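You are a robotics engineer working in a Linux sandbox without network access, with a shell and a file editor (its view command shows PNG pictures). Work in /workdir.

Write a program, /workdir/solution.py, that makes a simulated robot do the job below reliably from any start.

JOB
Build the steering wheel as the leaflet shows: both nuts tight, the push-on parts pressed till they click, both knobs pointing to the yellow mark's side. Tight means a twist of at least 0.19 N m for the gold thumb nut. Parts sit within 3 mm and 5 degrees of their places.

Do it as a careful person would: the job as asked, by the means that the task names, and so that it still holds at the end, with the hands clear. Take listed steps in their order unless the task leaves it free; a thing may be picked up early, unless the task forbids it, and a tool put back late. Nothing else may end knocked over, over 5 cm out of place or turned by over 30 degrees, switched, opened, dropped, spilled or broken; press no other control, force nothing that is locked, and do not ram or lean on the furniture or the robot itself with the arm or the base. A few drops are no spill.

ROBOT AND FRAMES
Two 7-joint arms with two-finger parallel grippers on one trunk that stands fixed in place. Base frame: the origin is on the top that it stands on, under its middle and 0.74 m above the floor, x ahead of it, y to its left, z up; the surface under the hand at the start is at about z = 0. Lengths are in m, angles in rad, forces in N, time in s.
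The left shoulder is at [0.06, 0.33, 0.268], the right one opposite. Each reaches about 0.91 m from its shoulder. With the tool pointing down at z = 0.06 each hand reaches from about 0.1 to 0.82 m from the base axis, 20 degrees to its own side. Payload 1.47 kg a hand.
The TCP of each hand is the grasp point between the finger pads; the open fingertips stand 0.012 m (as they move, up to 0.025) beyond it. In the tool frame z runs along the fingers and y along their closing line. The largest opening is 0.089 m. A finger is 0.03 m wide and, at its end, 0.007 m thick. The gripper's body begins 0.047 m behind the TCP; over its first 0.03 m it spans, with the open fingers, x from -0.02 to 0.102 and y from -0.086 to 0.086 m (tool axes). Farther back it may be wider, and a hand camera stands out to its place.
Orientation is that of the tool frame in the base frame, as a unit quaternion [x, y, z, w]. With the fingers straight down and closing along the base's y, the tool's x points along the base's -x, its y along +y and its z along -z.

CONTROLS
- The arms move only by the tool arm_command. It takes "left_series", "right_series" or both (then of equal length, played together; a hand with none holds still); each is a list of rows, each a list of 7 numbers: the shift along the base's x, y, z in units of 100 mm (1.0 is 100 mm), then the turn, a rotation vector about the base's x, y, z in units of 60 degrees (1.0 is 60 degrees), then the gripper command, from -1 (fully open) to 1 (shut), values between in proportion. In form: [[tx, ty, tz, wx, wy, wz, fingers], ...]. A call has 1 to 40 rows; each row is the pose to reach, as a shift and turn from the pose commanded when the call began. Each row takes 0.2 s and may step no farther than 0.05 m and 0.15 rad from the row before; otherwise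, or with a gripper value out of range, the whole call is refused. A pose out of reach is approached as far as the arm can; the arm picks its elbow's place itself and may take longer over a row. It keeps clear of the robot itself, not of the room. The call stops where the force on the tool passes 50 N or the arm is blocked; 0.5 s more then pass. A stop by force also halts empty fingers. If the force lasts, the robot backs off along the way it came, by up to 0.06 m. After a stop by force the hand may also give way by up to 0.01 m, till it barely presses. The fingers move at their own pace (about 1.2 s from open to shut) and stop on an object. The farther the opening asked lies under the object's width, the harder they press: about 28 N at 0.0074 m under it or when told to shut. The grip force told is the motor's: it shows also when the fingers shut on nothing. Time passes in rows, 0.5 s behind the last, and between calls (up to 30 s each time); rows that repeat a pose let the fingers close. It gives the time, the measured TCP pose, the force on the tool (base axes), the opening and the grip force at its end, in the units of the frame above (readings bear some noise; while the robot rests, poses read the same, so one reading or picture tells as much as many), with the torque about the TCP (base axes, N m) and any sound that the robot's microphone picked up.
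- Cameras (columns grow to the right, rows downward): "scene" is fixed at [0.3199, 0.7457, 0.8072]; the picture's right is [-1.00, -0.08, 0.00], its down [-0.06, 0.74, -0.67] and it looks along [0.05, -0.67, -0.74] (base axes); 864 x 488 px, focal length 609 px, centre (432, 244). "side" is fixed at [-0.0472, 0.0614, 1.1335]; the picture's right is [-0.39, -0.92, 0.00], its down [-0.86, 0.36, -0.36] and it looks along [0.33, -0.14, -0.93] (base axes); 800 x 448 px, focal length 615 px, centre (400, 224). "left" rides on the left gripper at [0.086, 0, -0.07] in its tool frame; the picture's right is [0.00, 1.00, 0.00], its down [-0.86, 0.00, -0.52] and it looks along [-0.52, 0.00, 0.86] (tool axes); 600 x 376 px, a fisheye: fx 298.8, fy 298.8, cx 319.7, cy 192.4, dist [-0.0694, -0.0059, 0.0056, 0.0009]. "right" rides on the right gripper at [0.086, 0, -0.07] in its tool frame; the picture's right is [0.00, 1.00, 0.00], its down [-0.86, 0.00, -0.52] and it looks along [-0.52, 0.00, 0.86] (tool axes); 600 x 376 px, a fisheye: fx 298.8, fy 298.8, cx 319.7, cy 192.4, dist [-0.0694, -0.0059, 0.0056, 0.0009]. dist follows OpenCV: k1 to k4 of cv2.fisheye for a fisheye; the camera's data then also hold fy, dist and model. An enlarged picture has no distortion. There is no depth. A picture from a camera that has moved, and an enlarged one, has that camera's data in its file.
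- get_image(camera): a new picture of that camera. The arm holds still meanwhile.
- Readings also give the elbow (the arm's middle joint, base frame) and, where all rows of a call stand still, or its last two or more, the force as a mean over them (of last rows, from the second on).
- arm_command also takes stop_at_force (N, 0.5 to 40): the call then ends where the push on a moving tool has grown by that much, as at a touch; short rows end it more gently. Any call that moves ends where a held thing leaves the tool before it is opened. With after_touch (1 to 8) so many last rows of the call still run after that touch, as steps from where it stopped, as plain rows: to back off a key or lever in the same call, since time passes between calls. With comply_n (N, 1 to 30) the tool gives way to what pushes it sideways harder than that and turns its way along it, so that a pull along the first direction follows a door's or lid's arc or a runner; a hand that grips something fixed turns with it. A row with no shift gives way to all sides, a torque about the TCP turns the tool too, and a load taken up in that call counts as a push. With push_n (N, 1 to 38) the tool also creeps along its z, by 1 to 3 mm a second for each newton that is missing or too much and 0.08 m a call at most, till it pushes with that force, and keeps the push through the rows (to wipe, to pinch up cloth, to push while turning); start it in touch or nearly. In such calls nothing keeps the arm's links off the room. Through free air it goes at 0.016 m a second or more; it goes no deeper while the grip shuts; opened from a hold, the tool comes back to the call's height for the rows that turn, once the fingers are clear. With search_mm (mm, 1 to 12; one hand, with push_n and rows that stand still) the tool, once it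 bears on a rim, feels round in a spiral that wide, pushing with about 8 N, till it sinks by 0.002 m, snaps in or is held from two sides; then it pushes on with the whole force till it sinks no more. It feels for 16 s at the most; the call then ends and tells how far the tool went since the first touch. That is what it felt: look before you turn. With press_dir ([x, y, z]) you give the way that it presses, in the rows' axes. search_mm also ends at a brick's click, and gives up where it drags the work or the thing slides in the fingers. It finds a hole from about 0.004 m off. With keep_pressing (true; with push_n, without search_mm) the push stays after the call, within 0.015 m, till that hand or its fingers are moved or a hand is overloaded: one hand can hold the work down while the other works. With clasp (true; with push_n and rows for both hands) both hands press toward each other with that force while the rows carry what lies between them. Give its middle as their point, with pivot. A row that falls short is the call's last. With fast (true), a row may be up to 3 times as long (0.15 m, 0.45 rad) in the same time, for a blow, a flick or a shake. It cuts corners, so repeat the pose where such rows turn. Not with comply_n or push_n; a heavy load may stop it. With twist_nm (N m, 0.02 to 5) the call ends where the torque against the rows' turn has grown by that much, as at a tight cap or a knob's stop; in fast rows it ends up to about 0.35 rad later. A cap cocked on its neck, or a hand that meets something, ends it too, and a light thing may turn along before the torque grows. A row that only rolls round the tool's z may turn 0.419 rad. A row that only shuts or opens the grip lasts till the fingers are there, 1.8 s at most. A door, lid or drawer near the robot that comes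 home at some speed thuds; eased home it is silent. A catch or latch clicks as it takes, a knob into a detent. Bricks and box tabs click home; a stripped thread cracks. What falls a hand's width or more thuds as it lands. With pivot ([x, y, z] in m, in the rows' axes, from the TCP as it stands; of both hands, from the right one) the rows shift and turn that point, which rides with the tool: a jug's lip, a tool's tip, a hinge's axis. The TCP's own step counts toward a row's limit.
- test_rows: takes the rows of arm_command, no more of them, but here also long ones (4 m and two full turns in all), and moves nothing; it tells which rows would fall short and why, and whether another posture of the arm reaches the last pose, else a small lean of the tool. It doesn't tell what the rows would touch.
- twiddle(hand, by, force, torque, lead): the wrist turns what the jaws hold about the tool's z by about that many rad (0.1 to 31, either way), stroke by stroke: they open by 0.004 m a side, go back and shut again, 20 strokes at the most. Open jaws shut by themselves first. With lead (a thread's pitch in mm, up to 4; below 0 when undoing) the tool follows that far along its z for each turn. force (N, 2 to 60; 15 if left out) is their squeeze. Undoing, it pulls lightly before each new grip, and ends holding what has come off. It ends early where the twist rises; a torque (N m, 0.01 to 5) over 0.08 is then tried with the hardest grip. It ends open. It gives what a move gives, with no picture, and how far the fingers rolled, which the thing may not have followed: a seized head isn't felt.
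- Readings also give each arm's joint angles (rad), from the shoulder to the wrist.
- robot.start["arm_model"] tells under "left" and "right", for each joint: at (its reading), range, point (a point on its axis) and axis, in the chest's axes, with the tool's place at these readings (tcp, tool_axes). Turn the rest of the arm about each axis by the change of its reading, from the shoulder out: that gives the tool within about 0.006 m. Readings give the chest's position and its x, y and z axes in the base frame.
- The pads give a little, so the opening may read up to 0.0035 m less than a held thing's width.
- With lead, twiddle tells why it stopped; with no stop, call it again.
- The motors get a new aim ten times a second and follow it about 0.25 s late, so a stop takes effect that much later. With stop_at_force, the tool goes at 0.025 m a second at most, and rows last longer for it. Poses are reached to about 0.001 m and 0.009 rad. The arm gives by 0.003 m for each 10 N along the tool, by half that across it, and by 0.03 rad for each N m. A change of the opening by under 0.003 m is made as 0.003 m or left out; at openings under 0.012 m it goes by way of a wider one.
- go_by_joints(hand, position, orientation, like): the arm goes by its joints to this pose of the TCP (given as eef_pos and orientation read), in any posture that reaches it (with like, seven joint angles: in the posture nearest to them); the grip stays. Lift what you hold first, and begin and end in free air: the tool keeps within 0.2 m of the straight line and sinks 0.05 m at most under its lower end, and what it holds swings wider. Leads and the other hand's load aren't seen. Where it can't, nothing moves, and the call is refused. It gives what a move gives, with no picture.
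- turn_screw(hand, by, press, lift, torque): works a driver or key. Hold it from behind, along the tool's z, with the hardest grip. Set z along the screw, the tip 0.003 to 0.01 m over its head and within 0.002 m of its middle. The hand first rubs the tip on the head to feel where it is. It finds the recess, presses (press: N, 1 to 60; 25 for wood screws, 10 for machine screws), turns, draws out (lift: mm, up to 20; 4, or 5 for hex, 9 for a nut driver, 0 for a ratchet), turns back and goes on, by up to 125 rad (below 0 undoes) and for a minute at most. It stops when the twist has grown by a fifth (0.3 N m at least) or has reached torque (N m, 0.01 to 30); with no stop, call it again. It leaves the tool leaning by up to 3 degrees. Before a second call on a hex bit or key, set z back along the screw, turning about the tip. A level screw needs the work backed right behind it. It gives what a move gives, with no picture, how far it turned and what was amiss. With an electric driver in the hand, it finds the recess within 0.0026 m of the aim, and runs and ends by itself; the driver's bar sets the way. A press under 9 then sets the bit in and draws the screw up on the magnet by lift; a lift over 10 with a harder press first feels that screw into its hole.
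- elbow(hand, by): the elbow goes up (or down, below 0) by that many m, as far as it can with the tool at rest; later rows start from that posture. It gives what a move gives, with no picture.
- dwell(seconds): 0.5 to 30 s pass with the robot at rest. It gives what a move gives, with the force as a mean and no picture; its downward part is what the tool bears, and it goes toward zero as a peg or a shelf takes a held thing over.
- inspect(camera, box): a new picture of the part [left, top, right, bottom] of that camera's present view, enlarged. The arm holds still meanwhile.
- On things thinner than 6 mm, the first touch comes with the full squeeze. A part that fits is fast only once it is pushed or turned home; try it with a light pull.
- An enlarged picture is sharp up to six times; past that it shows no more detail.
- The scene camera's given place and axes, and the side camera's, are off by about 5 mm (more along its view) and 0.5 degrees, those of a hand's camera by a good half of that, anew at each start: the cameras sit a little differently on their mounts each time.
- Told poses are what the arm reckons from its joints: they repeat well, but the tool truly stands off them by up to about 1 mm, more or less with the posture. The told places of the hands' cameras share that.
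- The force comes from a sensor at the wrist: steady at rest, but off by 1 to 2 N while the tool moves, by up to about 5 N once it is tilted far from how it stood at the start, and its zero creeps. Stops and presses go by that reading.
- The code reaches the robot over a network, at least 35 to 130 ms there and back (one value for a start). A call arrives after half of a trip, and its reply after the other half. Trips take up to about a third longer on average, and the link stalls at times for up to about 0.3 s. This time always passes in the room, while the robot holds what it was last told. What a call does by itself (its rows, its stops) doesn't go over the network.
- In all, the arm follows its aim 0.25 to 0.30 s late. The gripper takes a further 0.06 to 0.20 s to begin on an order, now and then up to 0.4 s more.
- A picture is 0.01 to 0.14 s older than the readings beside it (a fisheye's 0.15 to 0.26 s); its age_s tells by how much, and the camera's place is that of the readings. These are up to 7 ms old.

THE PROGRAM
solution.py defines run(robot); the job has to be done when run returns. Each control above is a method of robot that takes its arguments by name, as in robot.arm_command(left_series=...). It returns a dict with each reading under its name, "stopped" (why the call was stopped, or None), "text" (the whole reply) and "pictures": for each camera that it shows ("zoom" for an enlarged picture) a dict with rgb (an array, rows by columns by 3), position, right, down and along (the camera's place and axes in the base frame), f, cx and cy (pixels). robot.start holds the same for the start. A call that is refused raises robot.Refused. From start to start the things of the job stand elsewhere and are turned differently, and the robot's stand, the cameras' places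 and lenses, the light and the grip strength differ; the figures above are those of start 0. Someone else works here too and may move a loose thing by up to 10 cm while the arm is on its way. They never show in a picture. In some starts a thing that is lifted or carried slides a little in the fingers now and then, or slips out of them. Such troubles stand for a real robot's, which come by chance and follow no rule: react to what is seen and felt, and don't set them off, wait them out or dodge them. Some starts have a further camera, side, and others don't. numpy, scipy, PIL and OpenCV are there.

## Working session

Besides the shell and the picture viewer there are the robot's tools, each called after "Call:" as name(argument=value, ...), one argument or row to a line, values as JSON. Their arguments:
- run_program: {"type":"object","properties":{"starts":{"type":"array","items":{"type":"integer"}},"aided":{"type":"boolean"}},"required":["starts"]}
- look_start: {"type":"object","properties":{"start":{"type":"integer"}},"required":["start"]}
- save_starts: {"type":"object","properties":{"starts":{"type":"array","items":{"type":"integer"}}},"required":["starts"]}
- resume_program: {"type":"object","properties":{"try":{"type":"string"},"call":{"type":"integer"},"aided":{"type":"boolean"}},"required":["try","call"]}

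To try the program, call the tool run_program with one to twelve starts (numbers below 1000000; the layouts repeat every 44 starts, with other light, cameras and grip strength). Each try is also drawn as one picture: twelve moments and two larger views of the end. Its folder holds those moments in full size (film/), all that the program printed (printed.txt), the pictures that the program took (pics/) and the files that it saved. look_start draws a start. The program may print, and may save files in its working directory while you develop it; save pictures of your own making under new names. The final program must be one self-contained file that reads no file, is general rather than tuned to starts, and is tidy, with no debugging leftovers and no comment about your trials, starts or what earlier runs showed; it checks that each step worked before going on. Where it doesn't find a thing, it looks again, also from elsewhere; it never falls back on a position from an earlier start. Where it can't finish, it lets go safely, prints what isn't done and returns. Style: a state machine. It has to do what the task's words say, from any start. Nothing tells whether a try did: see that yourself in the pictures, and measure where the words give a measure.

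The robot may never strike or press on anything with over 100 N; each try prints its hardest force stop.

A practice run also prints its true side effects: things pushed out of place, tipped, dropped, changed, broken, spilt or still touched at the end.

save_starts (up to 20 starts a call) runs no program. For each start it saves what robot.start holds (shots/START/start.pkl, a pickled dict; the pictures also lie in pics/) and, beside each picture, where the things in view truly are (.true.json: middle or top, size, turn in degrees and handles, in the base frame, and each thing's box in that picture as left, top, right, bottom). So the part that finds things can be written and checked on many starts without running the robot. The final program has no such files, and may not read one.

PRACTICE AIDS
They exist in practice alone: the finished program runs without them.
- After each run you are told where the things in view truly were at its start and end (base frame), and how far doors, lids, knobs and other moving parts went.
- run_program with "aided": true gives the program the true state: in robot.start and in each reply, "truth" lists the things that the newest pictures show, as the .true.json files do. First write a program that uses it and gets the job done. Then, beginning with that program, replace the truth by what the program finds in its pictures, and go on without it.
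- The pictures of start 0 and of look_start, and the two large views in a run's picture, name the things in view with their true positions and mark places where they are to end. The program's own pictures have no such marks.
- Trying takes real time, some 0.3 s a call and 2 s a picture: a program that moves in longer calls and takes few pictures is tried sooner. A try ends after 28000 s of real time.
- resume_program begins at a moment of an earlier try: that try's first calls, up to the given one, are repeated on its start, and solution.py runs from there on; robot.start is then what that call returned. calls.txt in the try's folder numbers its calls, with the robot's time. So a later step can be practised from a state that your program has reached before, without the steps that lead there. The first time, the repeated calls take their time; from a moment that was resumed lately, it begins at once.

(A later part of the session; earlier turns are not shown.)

```bash
cd /workdir && ls && wc -l src/* && cat src/65_scout.py
```

```text
b_inh.py
b_inh2.py
b_inh3.py
b_rec.py
ba.py
base.py
build.sh
c_fing.py
c_parts.py
c_parts2.py
c_top.py
c_wheel.py
c_z.py
delta_l.pkl
delta_r.pkl
dev.py
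e1.py
e2.py
e3.py
e4.py
e5.py
e6.py
ed.py
heights.py
ih.py
inh.pkl
ins.py
kin.py
knobs.py
leaf.py
lg.sh
lib0.py
m_col.py
m_face.py
m_grip.py
m_small.py
m_wheel.py
mk.sh
mont.py
nuts.py
o1.txt
o2.txt
odd.sh
pics
rect.py
rp.py
runs
seq.py
shots
solution.py
src
src_bak1
src_bak2
src_bak3
start0
t_a.py
t_cal.py
t_col.py
t_draw.py
t_find.py
t_fp.py
t_hand.py
t_held.py
t_held2.py
t_hue.py
t_inh.py
t_leads.py
t_onwheel.py
t_plan.py
t_probe.py
t_ptr.py
t_route.py
t_scale.py
t_seat.py
t_self.py
t_self2.py
t_size.py
t_table.py
v
wheel_fit.pkl
x
    97 src/10_geometry.py
   137 src/20_models.py
    89 src/25_parts.py
    68 src/28_kinds.py
   222 src/30_vision.py
   227 src/40_finding.py
   236 src/50_arm.py
    87 src/55_world.py
   384 src/60_planner.py
   179 src/65_scout.py
   356 src/70_job.py
   124 src/90_dev.py
  2206 total
# ---------------------------------------------------------------- looking round

WHEEL_TINT = (-0.76, 0.19, 0.02)
ON_TABLE = doubts(20, 0.05, 0.05, 8)
SPOTS = np.pad(FLOOR[::10, ::10].reshape(-1, 2), ((0, 0), (0, 1)))


def shows_mark(view, wheel):
    """Whether the yellow mark is seen on the side where the wheel is believed to have it."""
    points = apply(wheel.pose, np.array([(0, 68, 47), (-22, 68, 47), (22, 68, 47)]) * MM)
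    pixels = view.project(points)
    colours = logs(sample(view.rgb, pixels[None])[0])
    return view.shows(pixels).all() and ((colours[0] - colours[1:]) @ LOOKS['yellow'][:3]).min() > 1.2


class Scout:
    """Finds the wheel, the leaflet and the loose parts with the hand cameras."""

    def __init__(self, world, planner):
        self.world, self.planner, self.leaflet_evidence = world, planner, 0.0
        self.start_over()

    def start_over(self):
        self.lost = None            # the kind of a part that has gone astray; it may lie anyhow, also on the wheel
        self.ghosts = []            # places on the wheel where it seemed to lie, but didn't
        self.used = set()           # poses that it has been looked for from

    def search(self, done, weights, most, arms=(), focus=None):
        """Looks until done tells so: from where these arms are, then from wherever most of the unseen weight shows.
        With a focus, the views are aimed at that point."""
        ready = [arm for arm in arms if arm.aim.tobytes() not in self.used]
        for _ in range(most):
            if done():
                break
            try:
                arm = ready.pop(0) if ready else self.go_and_see(weights, focus)
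                self.used.add(arm.aim.tobytes())
                weights *= np.where(self.in_sight(arm, arm.pose), 0.15, 1)
                self.examine(arm)
            except (Blocked, self.planner.arms[0].robot.Refused):
                continue
        return done()

    def seek(self, kind, done, arm, last_seen):
        """Searches for a lost part: round the place where it was last seen, over the table and on the wheel."""
        self.lost, weights, top = kind, np.ones(len(SPOTS)), apply(self.world.wheel.pose, Z * 0.06)
        rounds = [(5, None), (3, top), (12, None), (3, top)]
        if last_seen is not None:
            weights += 50 * np.exp(-(norm((SPOTS - last_seen)[:, :2]) / 0.15) ** 2)
            over_wheel = self.world.wheel.distance(last_seen) < 0.06 and last_seen[2] > 0.04
            rounds.insert(0, (3, top if over_wheel else last_seen * (1, 1, 0)))
        return any(self.search(done, weights, most, [arm], focus) for most, focus in rounds)

    def viewpoints(self, arm):
        """Poses to look from; they keep close to the shoulder until it is known what stands on the table."""
        radii = (0.25, 0.4, 0.55) if self.world.leaflet else (0.25,)
        bearings, yaws = np.arange(-120, 121, 30) * DEG, np.array([90, 180, 270]) * DEG
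        for radius, bearing, yaw in itertools.product(radii, bearings, yaws):
            place = arm.chain.shoulder + rot(Z * bearing) @ X * radius
            if place[0] > 0 and (not self.world.walls or self.world.walls.distance(place) > 0.15):
                yield at_height(make_pose(place, tool_axes(bearing + yaw, 20 * DEG)), 0.36)

    def lookouts(self, arm, focus):
        """Poses from which the arm's camera looks down on the point, turned all ways."""
        for yaw in heading(self.world.table_frame()[:3, 1]) + np.arange(0, FULL, 60 * DEG):
            pose = make_pose(axes=tool_axes(yaw, 20 * DEG))
            lens = arm.lens.carried(pose)
            yield moved(pose, focus - lens.eye - 0.32 * (lens.axes[2] - 0.14 * lens.axes[1]))

    def in_sight(self, arm, pose):
        """Which spots of the table the arm's camera shows well from this pose."""
        lens, points = arm.lens.carried(pose), SPOTS + Z * 0.01
        seen = lens.shows(lens.project(points), 25) & (norm((points - lens.eye)[:, :2]) < 1.1 * lens.eye[2])
        seen[seen] = ~lens.hidden(points[seen], self.world.fixtures())
        return seen

    def go_and_see(self, weights, focus):
        if self.world.extent:
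            weights = weights * np.where(self.world.on_table(SPOTS), 1, 0.3 * self.world.on_table(SPOTS, -0.12))
        options = []
        for arm in self.planner.arms:
            for pose in self.viewpoints(arm) if focus is None else self.lookouts(arm, focus):
                if pose.tobytes() not in self.used:
                    effort = 1 + apart(arm.pose, pose) + 0.1 * angle_between(arm.pose, pose)
                    options.append((weights[self.in_sight(arm, pose)].sum() / effort, arm, pose))
        for _, arm, pose in sorted(options, key=lambda option: -option[0])[:20]:
            self.used.add(pose.tobytes())
            if arm.chain.solve(pose) is not None and self.planner.travel(arm, pose):
                return arm
        raise Blocked

    def examine(self, arm):
        """Takes a wide picture, and enlarged ones of whatever in it may be a missing thing."""
        world, idle = self.world, self.planner.other(arm)
        view = arm.look()
        view.blockers += [world.stand, self.planner.arm_body(idle, idle.joints)]
        if not world.wheel:
            self.find_wheel(arm, Plan(view, 46 * MM))
        if world.wheel:
            self.find_leaflet(view)
            plan = Plan(view, covered=world.fixtures())
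            arm.table_hue = plan.table_hue
            world.add_table(plan.bare)
            self.find_parts(arm, plan)
            middle = world.wheel.middle
            in_full_view = view.shows(view.project(middle), 90) and norm(view.eye - middle) < 0.5
            if self.lost and world.missing(self.lost) and in_full_view:
                self.find_on_wheel(arm, self.lost)

    def find_wheel(self, arm, plan):
        for _, place in plan.leads(WHEEL_TINT, 0.07, WHEEL.span, count=2):
            rough = settle(plan.view, Body(WHEEL, make_pose(place * (1, 1, 0))), 0.06, HALF, [], ON_TABLE)
            if rough.holds(0.5, 0.7):
                view = arm.zoom(rough.body.middle, WHEEL.span)
                match = fit(view, rough.body, ON_TABLE, 6 * MM)
                if match.holds(0.5, 0.7) and shows_mark(view, match.body):
                    return self.world.place_wheel(match.body.pose)

    def find_leaflet(self, view):
        """The leaflet leans behind the wheel; the view that shows most of it tells where."""
        guess = Body(LEAFLET, self.world.table_frame() @ make_pose(Y * 0.18, rot(X * LEAFLET_SLOPE)))
        match = settle(view, guess, 0.16, 15 * DEG, [self.world.wheel], ON_TABLE)
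        if match.holds(0.5, 0.4) and match.evidence > self.leaflet_evidence:
            self.world.leaflet, self.leaflet_evidence = match.body, match.evidence

    def find_parts(self, arm, plan):
        """Seeks the missing parts on the table, the large ones first."""
        world = self.world
        for kind in sorted(KINDS, key=lambda kind: -kind.model.span):
            known = [part.body for part in world.parts if part.body] + world.assembly()[1:]
            span, reach = kind.model.span, max(0.7 * kind.model.span, 0.018)
            known = [body for body in known if kind is not self.lost or body.model.span < 2 * span]
            for _, place in plan.leads(kind.tint, kind.blob * MM, span, known) if world.missing(kind) else ():
                if world.missing(kind) and world.on_table(place, 0.01):
                    view = arm.zoom(place, span + reach)
                    sought = (view, kind, place * (1, 1, 0), reach, world.bodies())
                    if kind is self.lost:
                        match = recognise(*sought)
                    else:
                        match = right_way_round(view, kind, foremost(rests(*sought)))
                    self.take_note(view, kind, match)

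    def find_on_wheel(self, arm, kind):
        """Seeks a part that has fallen on the wheel, patch by patch."""
        world, reach = self.world, max(0.7 * kind.model.span, 0.025)
        view = arm.zoom(apply(world.wheel.pose, Z * 0.06), WHEEL.span + 0.02)
        across, along = (np.linspace(-half, half, int(1.4 * half / reach) + 2) for half in (0.13, 0.07))
        patches = [[match for match in rests(view, kind, place, reach, []) if hue_fits(view, kind, match.body)]
                   for place in apply(world.wheel.pose, list(itertools.product(across, along, [0.06])))]
        patches = sorted(filter(None, patches), key=lambda matches: -foremost(matches).evidence)[:8]
        matches = [askew(view, matches, world.bodies()) for matches in patches]
        for match in sorted(matches, key=lambda match: -match.evidence * (0.7 if leans(match.body) else 1)):
            self.take_note(view, kind, right_way_round(view, kind, match))

    def credible(self, view, kind, match, support, share):
        """Whether a match is sound and of the kind's colour. On the wheel, where much looks alike, it takes more."""
        body, known = match.body, self.world.assembly()
        if body.raised and (match.support < 0.65 or mistaken(view, body, known)):
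            return False
        return match.holds(support, share) and hue_fits(view, kind, body)

    def take_note(self, view, kind, match):
        """Notes a missing part, if the match is credible, lies clear of all that is known and has no better rival."""
        world, body = self.world, match.body
        if not (world.missing(kind) and self.credible(view, kind, match, 0.6, 0.55)):
            return
        known = [other for other in world.bodies() if other is not world.leaflet]
        crown = body.middle + (body.middle - body.footing) / 2
        if min(other.distance(crown) for other in known) < 0 or (body.raised and view.hidden(crown[None], known)[0]):
            return
        if any(norm(body.middle - ghost) < 0.015 for ghost in self.ghosts):
            return
        rivals = [rival for rival in KINDS if rival is not kind and 0.7 < rival.model.span / kind.model.span < 1.4
                  and hue_fits(view, rival, body)]
        if all(foremost(rests(view, rival, body.footing, 5 * MM, world.bodies())).evidence < match.evidence
               for rival in rivals):
            world.missing(kind)[0].body = body
```

```bash
cd /workdir && cat src/70_job.py
```

```text
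# ---------------------------------------------------------------- the job

MOST_TRIES = 30             # rounds of planning for one part
OVER_RIM = 12 * MM          # a part is lined up this far above its seat's rim
NUT_TORQUE = 0.25
NUT_RUN = 22                # a nut that is tight after fewer rad than this has jammed on its way


class State(enum.Enum):
    SURVEY, CHOOSE, FIND, PLAN, APPROACH, GRASP, SET_DOWN, CARRY, ALIGN, INSERT, FASTEN, CHECK, PRESS, TURN = range(14)
    DROPPED, BLOCKED, FINISH, DONE = range(14, 18)


class Job:
    """Each state is a method of the same name that returns the next state."""

    def __init__(self, robot):
        readings = dict(robot.start)
        self.robot, self.world = robot, World()
        self.arms = [Arm(robot, readings, side) for side in ('left', 'right')]
        self.planner = Planner(self.world, self.arms)
        self.scout = Scout(self.world, self.planner)
        self.arm, self.part, self.seat, self.way = self.arms[0], None, None, None
        self.visits = collections.Counter()         # of each state, for the present part
        self.last_seen, self.felt_home, self.skew, self.rolled = None, False, 0.0, 0.0

    def run(self):
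        state = State.SURVEY
        while state is not State.DONE:
            self.visits[state] += 1
            try:
                state = getattr(self, state.name.lower())()
            except Dropped:
                state = State.DROPPED
            except (Blocked, self.robot.Refused):
                state = State.BLOCKED

    @property
    def kind(self):
        return self.part.kind

    # Finding

    def survey(self):
        world, scout = self.world, self.scout
        for arm in self.arms:
            arm.calibrate()
        if not scout.search(lambda: world.wheel, np.ones(len(SPOTS)), 12, self.arms):
            return State.FINISH
        scout.start_over()
        scout.search(lambda: world.leaflet and not any(map(world.missing, KINDS)), np.ones(len(SPOTS)), 16, self.arms)
        return State.CHOOSE

    def choose(self):
        """Takes up the leaflet's next step, with the part that lies nearest to a free seat of its kind."""
        world = self.world
        kind = next((part.kind for part in world.parts if not part.seat), None)
        if kind is None:
            return State.FINISH
        parts = [part for part in world.parts if part.kind is kind]
        free = set(kind.seats) - {part.seat for part in parts}
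        pairs = [(part, seat) for part in parts if not part.seat for seat in free]
        self.part, self.seat = min(pairs, key=lambda pair: apart(pair[0].body.pose, world.seat_pose(kind, pair[1]))
                                   if pair[0].body else np.inf)
        self.visits.clear()
        self.scout.start_over()
        self.last_seen, self.felt_home = None, False
        return State.PLAN if self.part.body else State.FIND

    def find(self):
        """Looks for the part, or for another of its kind that isn't known yet."""
        world, self.part.body = self.world, None
        spare = [part for part in world.missing(self.kind) if part is not self.part]
        if self.scout.seek(self.kind, lambda: len(world.missing(self.kind)) <= len(spare), self.arm, self.last_seen):
            self.part = self.part if self.part.body else spare[0]
            return State.PLAN
        if not self.scout.ghosts or self.visits[State.FIND] > MOST_TRIES / 2:
            return State.FINISH
        self.scout.start_over()
        return State.FIND

    def lose(self):
        """Gives up the belief in where the part lies."""
        body, self.part.body = self.part.body, None
        self.last_seen = body.middle
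        self.scout.ghosts += [body.middle] * bool(body.raised)
        return State.FIND

    def look_closely(self, reach):
        """Finds the part again within reach of where it is believed to lie, and tells whether it is there."""
        kind, believed = self.kind, self.part.body
        view = self.arm.zoom(believed.middle, kind.model.span + reach)
        match = recognise(view, kind, believed.footing, reach, self.world.bodies(self.part), believed)
        there = self.scout.credible(view, kind, match, 0.45, 0.3)
        self.part.body = turned_like(kind, match.body, believed) if there else believed
        return there

    # Picking

    def plan(self):
        if self.visits[State.PLAN] > MOST_TRIES:
            return State.FINISH
        self.way = self.planner.best(self.part, self.seat)
        if not self.way:
            return self.lose() if self.visits[State.FIND] < 8 else State.FINISH
        self.arm = self.way.arm
        return State.APPROACH

    def approach(self):
        """Comes down over the part in two stages and looks from each; if it isn't as thought, plans anew."""
        arm, way, planner = self.arm, self.way, self.planner
        idle, planned = planner.other(arm), self.part.body.pose @ way.grip
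        if not (planner.travel(idle, planner.parking(idle)) and planner.travel(arm, planner.way_up(planned, HOVER))):
            raise Blocked
        for height, least_opening, reach in ((HOVER, 0.05, 0.02), (0.035, 0, 0.008)):
            arm.grip(max(way.opening, least_opening))
            arm.move(planner.way_up(self.part.body.pose @ way.grip, height), CAREFUL)
            if not self.look_closely(reach):
                return self.lose()
            pose = self.part.body.pose @ way.grip
            station = planner.pickup(arm, self.part, way.grip, way.width, self.world.obstacles(self.part))
            if not station or norm((pose - planned)[:3, 3]) > 0.015 or angle_between(pose, planned) > 12 * DEG:
                return State.PLAN
            way.opening = station.opening
        arm.grip(way.opening)
        return State.GRASP

    def grasp(self):
        """Comes down on the part and shuts the fingers. A nut that has caught on its stud already isn't lifted."""
        arm, way_up, pose = self.arm, self.planner.way_up, self.part.body.pose @ self.way.grip
        if not arm.reaches([way_up(pose, LEAD_IN), pose]):
            raise Blocked
        arm.move(way_up(pose, LEAD_IN), GENTLE)
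        if arm.touch(pose, 5, 4 * MM):
            arm.move(way_up(arm.aim, 1.5 * MM))
            if norm((arm.aim - pose)[:3, 3]) > 5 * MM:
                raise Blocked
        arm.grip(0)
        if abs(arm.gap - self.way.width) > 3.5 * MM:
            arm.grip(self.way.opening)
            raise Blocked
        on_stud = self.kind.fastening == 'screw' and self.world.at_seat(self.part, self.seat)
        arm.load, self.part.body = Body(self.kind.model, inverse(self.way.grip)), None
        if on_stud and arm.tug():
            return State.FASTEN
        self.visits[State.INSERT], self.rolled = 0, 0.0
        arm.move(way_up(arm.aim, LEAD_IN), GENTLE)
        return State.SET_DOWN if self.way.turn is None else State.CARRY

    def bring(self, goal):
        """Takes the load to the goal, low over the table where that can be done."""
        poses = self.planner.low_route(self.arm, goal, self.part)
        if poses and self.arm.reaches(poses[::-max(len(poses) // 8, 1)][::-1]):
            self.arm.follow(poses, CAREFUL)
        elif not self.planner.travel(self.arm, goal, self.part):
            raise Blocked

    def set_down(self):
        """Lays the part on a free spot of the table and looks how it has come to rest."""
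        arm = self.arm
        self.bring(moved(self.way.goal, Z * 0.02))
        arm.touch(moved(self.way.goal, Z * -0.004), 3, 3 * MM)
        self.part.body = self.planner.fallen(self.kind, arm.held)
        arm.release(12 * MM)
        arm.rise(HOVER)
        arm.grip(max(arm.opening, 0.05))
        return State.PLAN if self.look_closely(0.025) else self.lose()

    # Mounting

    @property
    def seated(self):
        return Body(self.kind.model, self.world.seat_pose(self.kind, self.seat, self.way.turn))

    def goal(self, height=0.0):
        """The tool's pose with the load this far above its seat."""
        return moved(self.seated.pose @ inverse(self.arm.load.pose), Z * height)

    def height_left(self):
        return self.arm.pose[2, 3] - self.goal()[2, 3]

    def over_rim(self):
        return self.goal((self.kind.rim - self.kind.foot) * MM + OVER_RIM)

    def carry(self):
        self.bring(self.over_rim())
        return State.ALIGN

    def look_at_seat(self, hider):
        """A picture of the seat, by which the wheel's place is set right. The hider covers some of it."""
        world = self.world
        view = self.arm.zoom(self.seated.pose[:3, 3], self.kind.model.span + 0.05)
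        carrier, inside = world.carrier(self.kind)
        match = pinpoint(view, carrier, [*inside, hider])
        if match.holds(0.45 if apart(match.body.pose, carrier.pose) < 6 * MM else 0.6, 0.08):
            world.place_wheel(match.body.pose)
            view.eye = view.eye - Z * (match.body.middle - carrier.middle)[2]
        return view

    def align(self):
        """Measures the part in the fingers and its seat in one picture, and moves until they are in line."""
        arm = self.arm
        for _ in range(4):
            view = self.look_at_seat(arm.held)
            match = in_fingers(view, arm.held, arm.pose[:3, :3])
            if match.holds(0.35, 0.15):
                held = pointing(view, match.body) if self.kind.pointer else match.body
                arm.load = held.at(inverse(arm.pose) @ held.pose)
            elif self.visits[State.BLOCKED] < 2:
                raise Blocked
            corners = apply(arm.load.pose, self.kind.model.corners)
            error = norm((apply(self.over_rim(), corners) - apply(arm.pose, corners))[:, :2]).max()
            arm.move(self.over_rim(), GENTLE)
            if error < 2.5 * MM:
                break
        return State.INSERT

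    def insert(self):
        """Lowers the part until it bears, and feels for the hole if it stands on the rim.
        A nut that gave no sign, or sank as low as beside its stud, counts only if its thread has caught."""
        arm, fastening = self.arm, self.kind.fastening
        arm.sounds.clear()
        arm.touch(self.goal(-6 * MM))
        if fastening != 'screw' and self.height_left() < 2.6 * MM:
            return State.FASTEN
        found = arm.push(6, search_mm=3)['stopped']
        if fastening == 'screw' and not (found and self.height_left() > 1.5 * MM):
            found = arm.tug()
        elif fastening == 'press':
            found = found or self.height_left() < 3.5 * MM
        elif fastening == 'lay' and found:
            arm.touch(self.goal(-6 * MM))
        if found and self.height_left() < (3 if fastening == 'lay' else 7) * MM:
            return State.FASTEN
        arm.withdraw(self.over_rim()[2, 3] - arm.pose[2, 3])
        if self.visits[State.INSERT] > 2:
            raise Blocked
        return State.ALIGN

    def fasten(self):
        """Screws a nut tight, and lets go. A push-on part is pressed only when it has been seen to stand right."""
        self.felt_home = self.screw() if self.kind.fastening == 'screw' else self.kind.fastening == 'lay'
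        self.let_go()
        return State.CHECK

    def let_go(self):
        self.arm.load = None
        self.arm.grip(max(self.arm.opening, self.way.width + 5 * MM))
        self.arm.withdraw(0.04)

    def screw(self):
        """Runs the nut down its stud and tells whether it got tight at the foot. One that has jammed is undone."""
        arm = self.arm
        for _ in range(4):
            reply = arm.twiddle(by=31, force=15, torque=NUT_TORQUE, lead=1.0)
            self.rolled += abs(reply['fingers rolled'])
            if 'rose to the torque' in reply['text']:
                if self.rolled >= NUT_RUN:
                    return True
                arm.twiddle(by=-self.rolled - 3, force=40, torque=2 * NUT_TORQUE, lead=-1.0)
                self.rolled = 0.0
                break
            if arm.gap < self.way.width or self.rolled > 2 * NUT_RUN:
                break
        return False

    def check(self):
        """Looks how the part sits. It is pressed or turned if need be, and taken again if it is off its seat."""
        kind, visits = self.kind, self.visits
        self.arm.grip(max(self.arm.opening, 0.05))
        view = self.look_at_seat(self.seated)
        match = settle(view, self.seated, 5 * MM, 20 * DEG * (kind.period > 0), [], doubts(4, 3, 2, 6))
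        body = pointing(view, match.body) if kind.pointer else match.body
        offset, self.last_seen = body.middle - self.seated.middle, body.middle
        self.skew = wrap(heading(body.pose[:3, 0]) - heading(self.seated.pose[:3, 0])) * kind.pointer
        slack, tilt = (3.5 * MM, 2.5 * DEG) if kind.fastening == 'lay' else (4.5 * MM, 7 * DEG)
        in_line = match.holds(0.45, 0.3) and norm(offset[:2]) < slack and body.tilt < tilt
        clicked = 'snap' in self.arm.sounds
        crooked = clicked and abs(self.skew) > 4 * DEG and visits[State.FASTEN] < 3
        if self.felt_home and not crooked and (in_line or kind.fastening != 'lay' or visits[State.CHECK] > 2):
            self.part.seat = self.seat
            return State.CHOOSE
        if in_line and not crooked and kind.fastening == 'press' and visits[State.PRESS] < visits[State.FASTEN]:
            return State.TURN if abs(self.skew) > 1.8 * DEG and not clicked and visits[State.TURN] < 5 else State.PRESS
        self.part.body, self.felt_home = body if match.holds() else None, False
        return State.PLAN if self.part.body else State.FIND

    def press(self):
        """Presses the part with the tips of the shut fingers, ever harder until it clicks."""
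        arm = self.arm
        top = self.seated.pose[:3, 3] + Z * (self.kind.model.high[2] + fingertip(0))
        top = make_pose(top, tool_axes(tool_angles(arm.aim)[0]))
        arm.grip(0)
        arm.move(moved(top, Z * 0.012), GENTLE)
        arm.touch(moved(top, Z * -0.004))
        for force in (20, 30, 38):
            if 'snap' not in arm.sounds:
                arm.push(force, slant=0.35)
        if 'snap' not in arm.sounds:
            arm.shove(-2.5 * MM, 3)
        self.felt_home = 'snap' in arm.sounds
        arm.withdraw(0.03)
        return State.CHECK

    def turn(self):
        """Takes a knob by its sides again and turns it by what its pointer is off; once it has clicked it is fast."""
        arm, pose = self.arm, self.seated.pose @ self.way.grip
        arm.grip(self.way.width + 6 * MM)
        arm.move(moved(pose, Z * 0.022), GENTLE)
        if not arm.touch(moved(pose, Z * 2 * MM), 5, 4 * MM):
            arm.grip(0)
            arm.follow([moved(arm.aim, turn=Z * -self.skew, pivot=self.seated.middle)], twist_nm=0.1)
        self.let_go()
        return State.CHECK

    # Mishaps and the end

    def dropped(self):
        arm = self.arm
        self.last_seen, arm.load = arm.held.middle, None
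        arm.grip(0.05)
        return State.FIND

    def blocked(self):
        """Draws back. A load is put down again, and a grasp that has failed isn't preferred next time."""
        arm = self.arm
        if self.visits[State.BLOCKED] > MOST_TRIES or not self.part:
            return State.FINISH
        rise = max(np.clip(arm.aim[2, 3] + 0.03, 0.11, 0.16) - arm.aim[2, 3], 0)
        way_up = [self.planner.way_up(arm.aim, height) for height in (min(rise, LEAD_IN), rise)]
        arm.follow(way_up, CAREFUL, stop_at_force=20)
        if arm.load:
            self.way = self.planner.putting_back(arm, self.part)
            return State.SET_DOWN if self.way else State.FINISH
        if not self.part.body:
            return State.CHECK if self.felt_home else State.FIND
        self.part.failed += [self.part.body.pose @ self.way.grip] if self.way else []
        return State.PLAN

    def finish(self):
        for arm in self.arms:
            try:
                if arm.load:
                    arm.touch(at_height(arm.aim, 0), 3, 5 * MM)
                    arm.release()
                    arm.rise(0.05)
                self.planner.travel(arm, self.planner.parking(arm))
            except (Dropped, Blocked, self.robot.Refused):
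                arm.load = None
        undone = [part.kind.name for part in self.world.parts if not part.seat]
        print('Not mounted: ' + ', '.join(undone) if undone else 'The steering wheel is built.')
        return State.DONE


def run(robot):
    Job(robot).run()
```

```bash
cd /workdir && cat src/55_world.py src/40_finding.py
```

```text
# ---------------------------------------------------------------- what is known of the room

@dataclass(eq=False)
class Part:
    kind: Kind
    body: Body = None           # None while it isn't known where it lies
    seat: tuple = None          # set once it is fast on the wheel
    failed: list = field(default_factory=list)      # grasps that didn't work, as poses of the tool


@functools.lru_cache(maxsize=None)
def hand_balls(millimetres):
    """The gripper's skin at an opening, as balls in the tool frame: bare at the fingers, padded behind them."""
    skin = hand_model(millimetres * MM).skin
    return np.c_[skin, np.where(skin[:, 2] > -0.03, 0, 4 * MM)]


def placed(balls, pose):
    return np.c_[apply(pose, balls[:, :3]), balls[:, 3]]


class World:
    def __init__(self):
        self.parts = [Part(kind) for kind in KINDS for _ in kind.seats]
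        self.stand = Body(STAND, np.eye(4))
        self.wheel = self.leaflet = self.walls = self.extent = None
        self.bare = np.zeros(FLOOR.shape[:2], bool)

    def seat_pose(self, kind, seat, turn=0.0):
        return self.wheel.pose @ make_pose(np.array([*seat, kind.foot]) * MM, rot(Z * turn))

    def at_seat(self, part, seat):
        """Whether a loose part stands at its seat already."""
        body = part.body
        return body.raised and body.tilt < 10 * DEG and apart(body.pose, self.seat_pose(part.kind, seat)) < 5 * MM

    def place_wheel(self, pose):
        """Sets the wheel flat on the table, in line with a pose of its own or of a plate on it."""
        self.wheel = Body(WHEEL, make_pose(pose[:3, 3] * (1, 1, 0), rot(Z * heading(pose[:3, 0]))))

    def table_frame(self):
        """The wheel's pose, turned so that its y points away from the robot."""
        return moved(self.wheel.pose, turn=Z * HALF * (self.wheel.pose[:3, 1] @ self.wheel.pose[:3, 3] < 0))

    def carrier(self, kind):
        """The body that bears the kind's seats, and those that stand on it."""
        base = FACE if kind.foot > FACE_KIND.foot else BOARD if BOARD_KIND.foot < kind.foot < FACE_KIND.foot else WHEEL
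        bodies = self.assembly()
        carrier = next(body for body in bodies if body.model is base)
        return carrier, [body for body in bodies if body is not carrier]

    def fixtures(self):
        return [body for body in (self.wheel, self.leaflet, self.stand) if body]

    def missing(self, kind):
        return [part for part in self.parts if part.kind is kind and not part.body and not part.seat]

    def assembly(self):
        mounted = [Body(part.kind.model, self.seat_pose(part.kind, part.seat)) for part in self.parts if part.seat]
        return [self.wheel, *mounted] if self.wheel else []

    def bodies(self, without=None):
        """All that is known to stand on the table."""
        loose = [part.body for part in self.parts if part.body and part is not without]
        return [*self.assembly(), *loose, self.stand] + [self.leaflet] * bool(self.leaflet)

    def obstacles(self, without=None):
        return self.bodies(without) + [self.walls] * bool(self.walls)

    def add_table(self, bare):
        """Widens the known table top, which lies square to the wheel. Walls may stand behind it and near its ends."""
        self.bare |= bare
        if self.wheel:
            frame = self.table_frame()
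            cells = apply(inverse(frame), np.c_[FLOOR[self.bare], np.zeros(self.bare.sum())])
            low, high = np.percentile(cells[:, :2], [0.1, 99.9], axis=0)
            self.extent = (inverse(frame), low, high)
            left, right, back = (low[0] - 0.13) / MM, (high[0] + 0.13) / MM, high[1] / MM
            self.walls = Body(Model(block(None, 0, back + 200, 3000, 400, 0, 2000),
                                    *[block(None, x, 0, 400, 3000, 0, 2000) for x in (left - 200, right + 200)]), frame)

    def on_table(self, points, margin=0.0):
        frame, low, high = self.extent
        local = apply(frame, points)[..., :2]
        return ((local > low + margin) & (local < high - margin)).all(-1)


# ---------------------------------------------------------------- finding things

CELL = 2.5 * MM
FLOOR = np.stack([*np.meshgrid(np.arange(-0.15, 0.95, CELL), np.arange(-0.9, 0.9, CELL), indexing='ij')], -1)
FIRMLY_HELD = np.array([1.2 * MM, 0.5 * MM, 1 * MM, 0.2 * DEG, 0.3 * DEG, 4 * DEG])     # doubts along the tool's axes
LOOSELY_HELD = FIRMLY_HELD * (2, 1, 2, 2, 12, 1)
TINT_WEIGHTS = np.array([0.3, 1, 1], np.float32)


def doubts(level, height, tilt, turn):
    """A spread for fit, from mm and degrees."""
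    return np.array([level * MM, level * MM, height * MM, tilt * DEG, tilt * DEG, turn * DEG])


def tints(rgb):
    red, green, blue = np.moveaxis(logs(rgb), -1, 0)
    return np.stack([(red + green + blue) / 3, red - green, blue - green], -1)


def blur(cells, width):
    """A Gaussian blur over a plan of the table; a wide one is done on a coarser grid."""
    cells, shrink = cells.astype(np.float32), max(int(width / CELL / 3), 1)
    small = cv2.resize(cells, None, fx=1 / shrink, fy=1 / shrink, interpolation=cv2.INTER_AREA)
    return cv2.resize(cv2.GaussianBlur(small, (0, 0), width / CELL / shrink), cells.shape[1::-1])


class Plan:
    """A wide picture laid flat at a height: where it shows bare table, and how the rest differs from that."""

    def __init__(self, view, height=6 * MM, covered=()):
        self.view, self.points = view, np.dstack([FLOOR, np.full(FLOOR.shape[:2], height)])
        self.pixels = view.project(self.points)
        sight = self.points - view.eye
        self.seen = view.shows(self.pixels) & (norm(sight[..., :2]) < -1.3 * sight[..., 2])
        self.seen &= sample(view.silhouette(covered, 1 * MM), self.pixels) == 0
        tint = tints(sample(view.rgb, self.pixels))
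        smooth = blur(tint, 3 * MM)
        if view.table_hue is None:
            central = self.seen & (abs(FLOOR - (0.3, 0)) < (0.22, 0.55)).all(-1)
        else:
            central = self.seen & (norm(smooth[..., 1:] - view.table_hue) < 0.15)
        if central.sum() < 500:
            raise Blocked
        typical, shading = np.median(smooth[central], 0), np.zeros(2)
        for tolerance in (0.12, 0.08, 0.07, 0.06):
            darker = np.clip(smooth[..., :1] - typical[0], -1, 0.2)
            self.bare = self.seen & (norm(smooth[..., 1:] - typical[1:] - darker * shading) < tolerance)
            values = smooth[self.bare & central]
            typical, spread = np.median(values, 0), np.cov(values.T)
            shading = spread[0, 1:] / spread[0, 0]
        self.table_hue = typical[1:]
        self.bare = cv2.morphologyEx(self.bare.astype(np.uint8), cv2.MORPH_OPEN, np.ones((5, 5))) > 0
        self.nearness = blur(self.bare, 50 * MM)
        self.tint = tint - blur(tint * self.bare[..., None], 50 * MM) / (self.nearness[..., None] + 1e-4)

    def leads(self, tint, blob, span, known=(), count=3):
        """The middles of the patches most like a thing of this tint and size, with their scores."""
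        usable = self.seen & ~self.bare & (self.nearness > 0.1)
        usable &= sample(self.view.silhouette(known, 3 * MM), self.pixels) == 0
        key, shade = np.float32(tint) * TINT_WEIGHTS, blur(self.tint, min(0.25 * blob, 6 * MM))[usable] * TINT_WEIGHTS
        along = shade @ key / (key @ key)
        across = norm(shade - along[:, None] * key) / norm(key)
        like = np.zeros(usable.shape)
        like[usable] = np.clip(np.minimum(along, 2.5 - along).clip(None, 1) - across, 0, 1)
        score = (blur(like, 0.6 * blob) - blur(like, 1.8 * blob))[usable]
        points, like, found = self.points[usable], like[usable] + 1e-6, []
        while len(found) < count and score.max(initial=0) > 0.08:
            peak = middle = points[score.argmax()]
            for _ in range(4):
                near = norm(points - middle) < span
                middle = like[near] @ points[near] / like[near].sum()
            found.append((score.max(), middle))
            score[(norm(points - middle) < span + blob / 2) | (norm(points - peak) < blob)] = 0
        return found


def hue_fits(view, kind, body):
    """Whether the picture has the kind's colour where the body lies."""
    inside = (view.silhouette([body]) > view.silhouette(()))
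    if not inside.any():
        return False
    hue, wanted = np.median(tints(view.rgb[inside])[:, 1:], 0) - view.table_hue, np.array(kind.tint[1:])
    strength = np.clip(hue @ wanted / (wanted @ wanted), 0.45, 1.6)
    return norm(hue - strength * wanted) < max(0.2, 0.1 + 0.22 * strength * norm(wanted))


def settle(view, body, reach, turn, others, spread):
    """The best match of a body that lies within reach and within a turn of where it is believed to lie."""
    step = max(body.model.span / 16, 1.5 * MM, 1.5 / view.scale(body.middle), reach / 14)
    count = int(turn * body.model.span / step / 1.3)
    body = scan(view, body, reach, step, np.linspace(-turn, turn, 2 * count + 1) if count else [0], others)
    flips = (0, HALF) if turn >= HALF else (0,)
    return strongest(fit(view, body.moved(turn=Z * flip), spread, 1.3 * step, others) for flip in flips)


def pinpoint(view, body, others):
    """The same for a body that is nearly where it is believed to be. Edges that run side by side offer false matches,
    so the best one is tried against its neighbours."""
    spread = doubts(4, 1, 0.2, 2)
    best = strongest([fit(view, body, spread, 2.5 * MM, others), settle(view, body, 6 * MM, 3 * DEG, others, spread)])
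    for step in (3 * MM, 1.5 * MM):
        neighbours = [best.body.moved(side * step) for side in (X, -X, Y, -Y)]
        best = strongest([best, *[fit(view, neighbour, spread, 0.85 * step, others) for neighbour in neighbours]])
    return best


def locate(view, body, reach, turn, others):
    """The same for a body that rests at a known height, which tells its distance better than its apparent size."""
    match = settle(view, body, reach, turn, others, doubts(8, 2, 0.1, 8))
    sight = match.body.middle - view.eye
    return replace(match, body=match.body.moved(sight * (body.middle - match.body.middle)[2] / sight[2]))


def in_fingers(view, held, axes):
    """The best match of a held body, which may have slid along the fingers or tilted between them."""
    slid = foremost(fit(view, held.moved(axes @ (across, 0, along) * MM), FIRMLY_HELD, 2 * MM, axes=axes)
                    for along in (0, 3, 6, 9, 12) for across in (0, -2.5, 2.5))
    closing = axes[:, 1]
    centred = slid.body.moved(closing * ((held.middle - slid.body.middle) @ closing))
    slid = strongest([slid, *[fit(view, centred.moved(closing * side * MM), FIRMLY_HELD, 0.9 * MM, axes=axes)
                              for side in (0, -1, 1)]])
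    tilted = foremost(fit(view, slid.body.moved(turn=closing * tilt * DEG), LOOSELY_HELD, 3 * MM, axes=axes)
                      for tilt in (0, -5, 5, -11, 11))
    return tilted if tilted.support > slid.support + 0.15 else slid


def end_face(view, body, height):
    """Points on an end of a cap or knob, in its own frame, and their tints in the picture."""
    grid = np.mgrid[-7:7.1:0.2, -7:7.1:0.2].reshape(2, -1).T * MM
    grid = grid[norm(grid) < 7 * MM]
    points = apply(body.pose, np.c_[grid, np.full(len(grid), height)])
    return grid, tints(sample(view.rgb, view.project(points)[None])[0])


def pointing(view, knob):
    """The knob turned as the long axis of the stripe on its top shows; as it is, if no stripe is seen."""
    grid, shades = end_face(view, knob, knob.model.high[2])
    difference = norm(shades[:, 1:] - np.median(shades[:, 1:], 0))
    stripe = np.clip(difference / np.percentile(difference, 96) * 3 - 1, 0, 1)
    spreads, axes = np.linalg.eigh(np.cov(grid.T, aweights=stripe))
    if spreads[1] < 4 * spreads[0]:
        return knob
    return knob.moved(turn=knob.pose[:3, 2] * (heading(axes[:, 1] * np.sign(stripe @ grid @ axes[:, 1])) - np.pi / 2))


def right_way_round(view, kind, match):
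    """The outline of a cap or knob hardly tells its ends apart, but only its foot has a dark bore."""
    body = match.body
    sight = unit(apply(inverse(body.pose), view.eye) - body.model.middle)
    if kind.pinch.closing is not None or kind.fastening != 'press' or abs(sight[2]) < 0.35:
        return match
    grid, shades = end_face(view, body, body.model.high[2] * (sight[2] > 0))
    bored = np.percentile(shades[norm(grid) < 4.5 * MM, 0], 20) < np.median(shades[norm(grid) > 5.5 * MM, 0]) - 0.22
    body = body.moved(turn=body.pose[:3, 0] * HALF * (bored == (sight[2] > 0)))
    return replace(match, body=pointing(view, body) if kind.pointer and body.tilt < 40 * DEG else body)


def turned_like(kind, body, other):
    """The body turned about its own axis, as far as that makes no difference, to stand most like the other."""
    turning = body.pose[:3, :3].T @ other.pose[:3, :3]
    turn = np.arctan2(turning[1, 0] - turning[0, 1], turning[0, 0] + turning[1, 1])
    if kind.period and not (kind.pointer and body.tilt > 40 * DEG):
        turn = round(turn / kind.period) * kind.period
    return body.moved(turn=body.pose[:3, 2] * turn)


def has_heading(kind, body):
    """Whether a turn about the upright changes how the part looks."""
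    return kind.period > 0 or abs(body.pose[2, 2]) < 0.9


def leans(body):
    """Whether the body lies neither flat nor on a side."""
    return 0.1 < abs(body.pose[2, 2]) < 0.99


def rests(view, kind, place, reach, others):
    """The best matches of the kind near the place, one for each way it can rest there."""
    bodies = [Body(kind.model, kind.model.resting(rot(rest), place)) for rest in kind.rests]
    return [locate(view, body, reach, HALF * has_heading(kind, body), others) for body in bodies]


def landed(view, match, supports):
    """A small part shifted along the line of sight, as far as its apparent size allows, to where it comes to bear on
    something. The match is void if the part stays in the air, or sinks into the table."""
    body = match.body
    supports = [other for other in supports if other.distance(body.middle) < body.model.span + 0.03]
    skin = apply(body.pose, body.model.skin)
    shifts = np.outer(np.linspace(-0.03, 0.03, 25), body.middle - view.eye)
    gaps = np.array([min([(skin + shift)[:, 2].min(), *[other.distance(skin + shift).min() for other in supports]])
                     for shift in shifts])
    if gaps.min() > 0.4 * body.model.span or (skin + shifts[0])[:, 2].min() < -3 * MM:
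        return Match(body)
    first = (gaps < -0.5 * MM).argmax()
    return replace(match, body=body.moved(shifts[first - 1])) if first and body.model.span < 0.05 else match


def mistaken(view, body, known):
    """Whether the body only stands in for a known thing, or a feature of one, of its colour and about its size."""
    look, span = body.model.solids[0].look, body.model.span
    alike = [apply(other.pose, solid.centre) for other in known for solid in other.model.solids
             if solid.look == look and 0.4 < norm(solid.half) / span < 2]
    sight = unit(body.middle - view.eye)
    return any(norm(np.cross(point - view.eye, sight)) < 0.6 * span for point in alike)


def askew(view, matches, supports):
    """The best match, near those given, of a body that may lie tilted and at a height that isn't known."""
    tilts = [np.zeros(3), *[rot(Z * bearing) @ X * 20 * DEG for bearing in np.arange(0, FULL, 60 * DEG)]]
    reach = 2 * MM + 0.12 * matches[0].body.model.span
    level = foremost(fit(view, match.body, doubts(6, 12, 0.1, 10), reach) for match in matches)
    tilted = strongest(fit(view, match.body.moved(turn=tilt), doubts(6, 12, 15, 10), reach)
                       for match in matches for tilt in tilts)
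    return landed(view, tilted if tilted.support > level.support + 0.12 else level, supports)


def recognise(view, kind, place, reach, others, believed=None):
    """The best match of the kind near the place. Unless it is plainly flat on the table, it may lie on something."""
    raised = place[2] > 3 * MM
    hiders = [] if raised else others
    matches = [locate(view, believed, reach, 12 * DEG * has_heading(kind, believed), hiders)] if believed else []
    matches += rests(view, kind, place, reach, hiders)
    flat = foremost(matches)
    other = flat if flat.support > 0.75 and not raised else askew(view, matches, others)
    return right_way_round(view, kind, other if raised or other.support > flat.support + 0.2 else flat)
```

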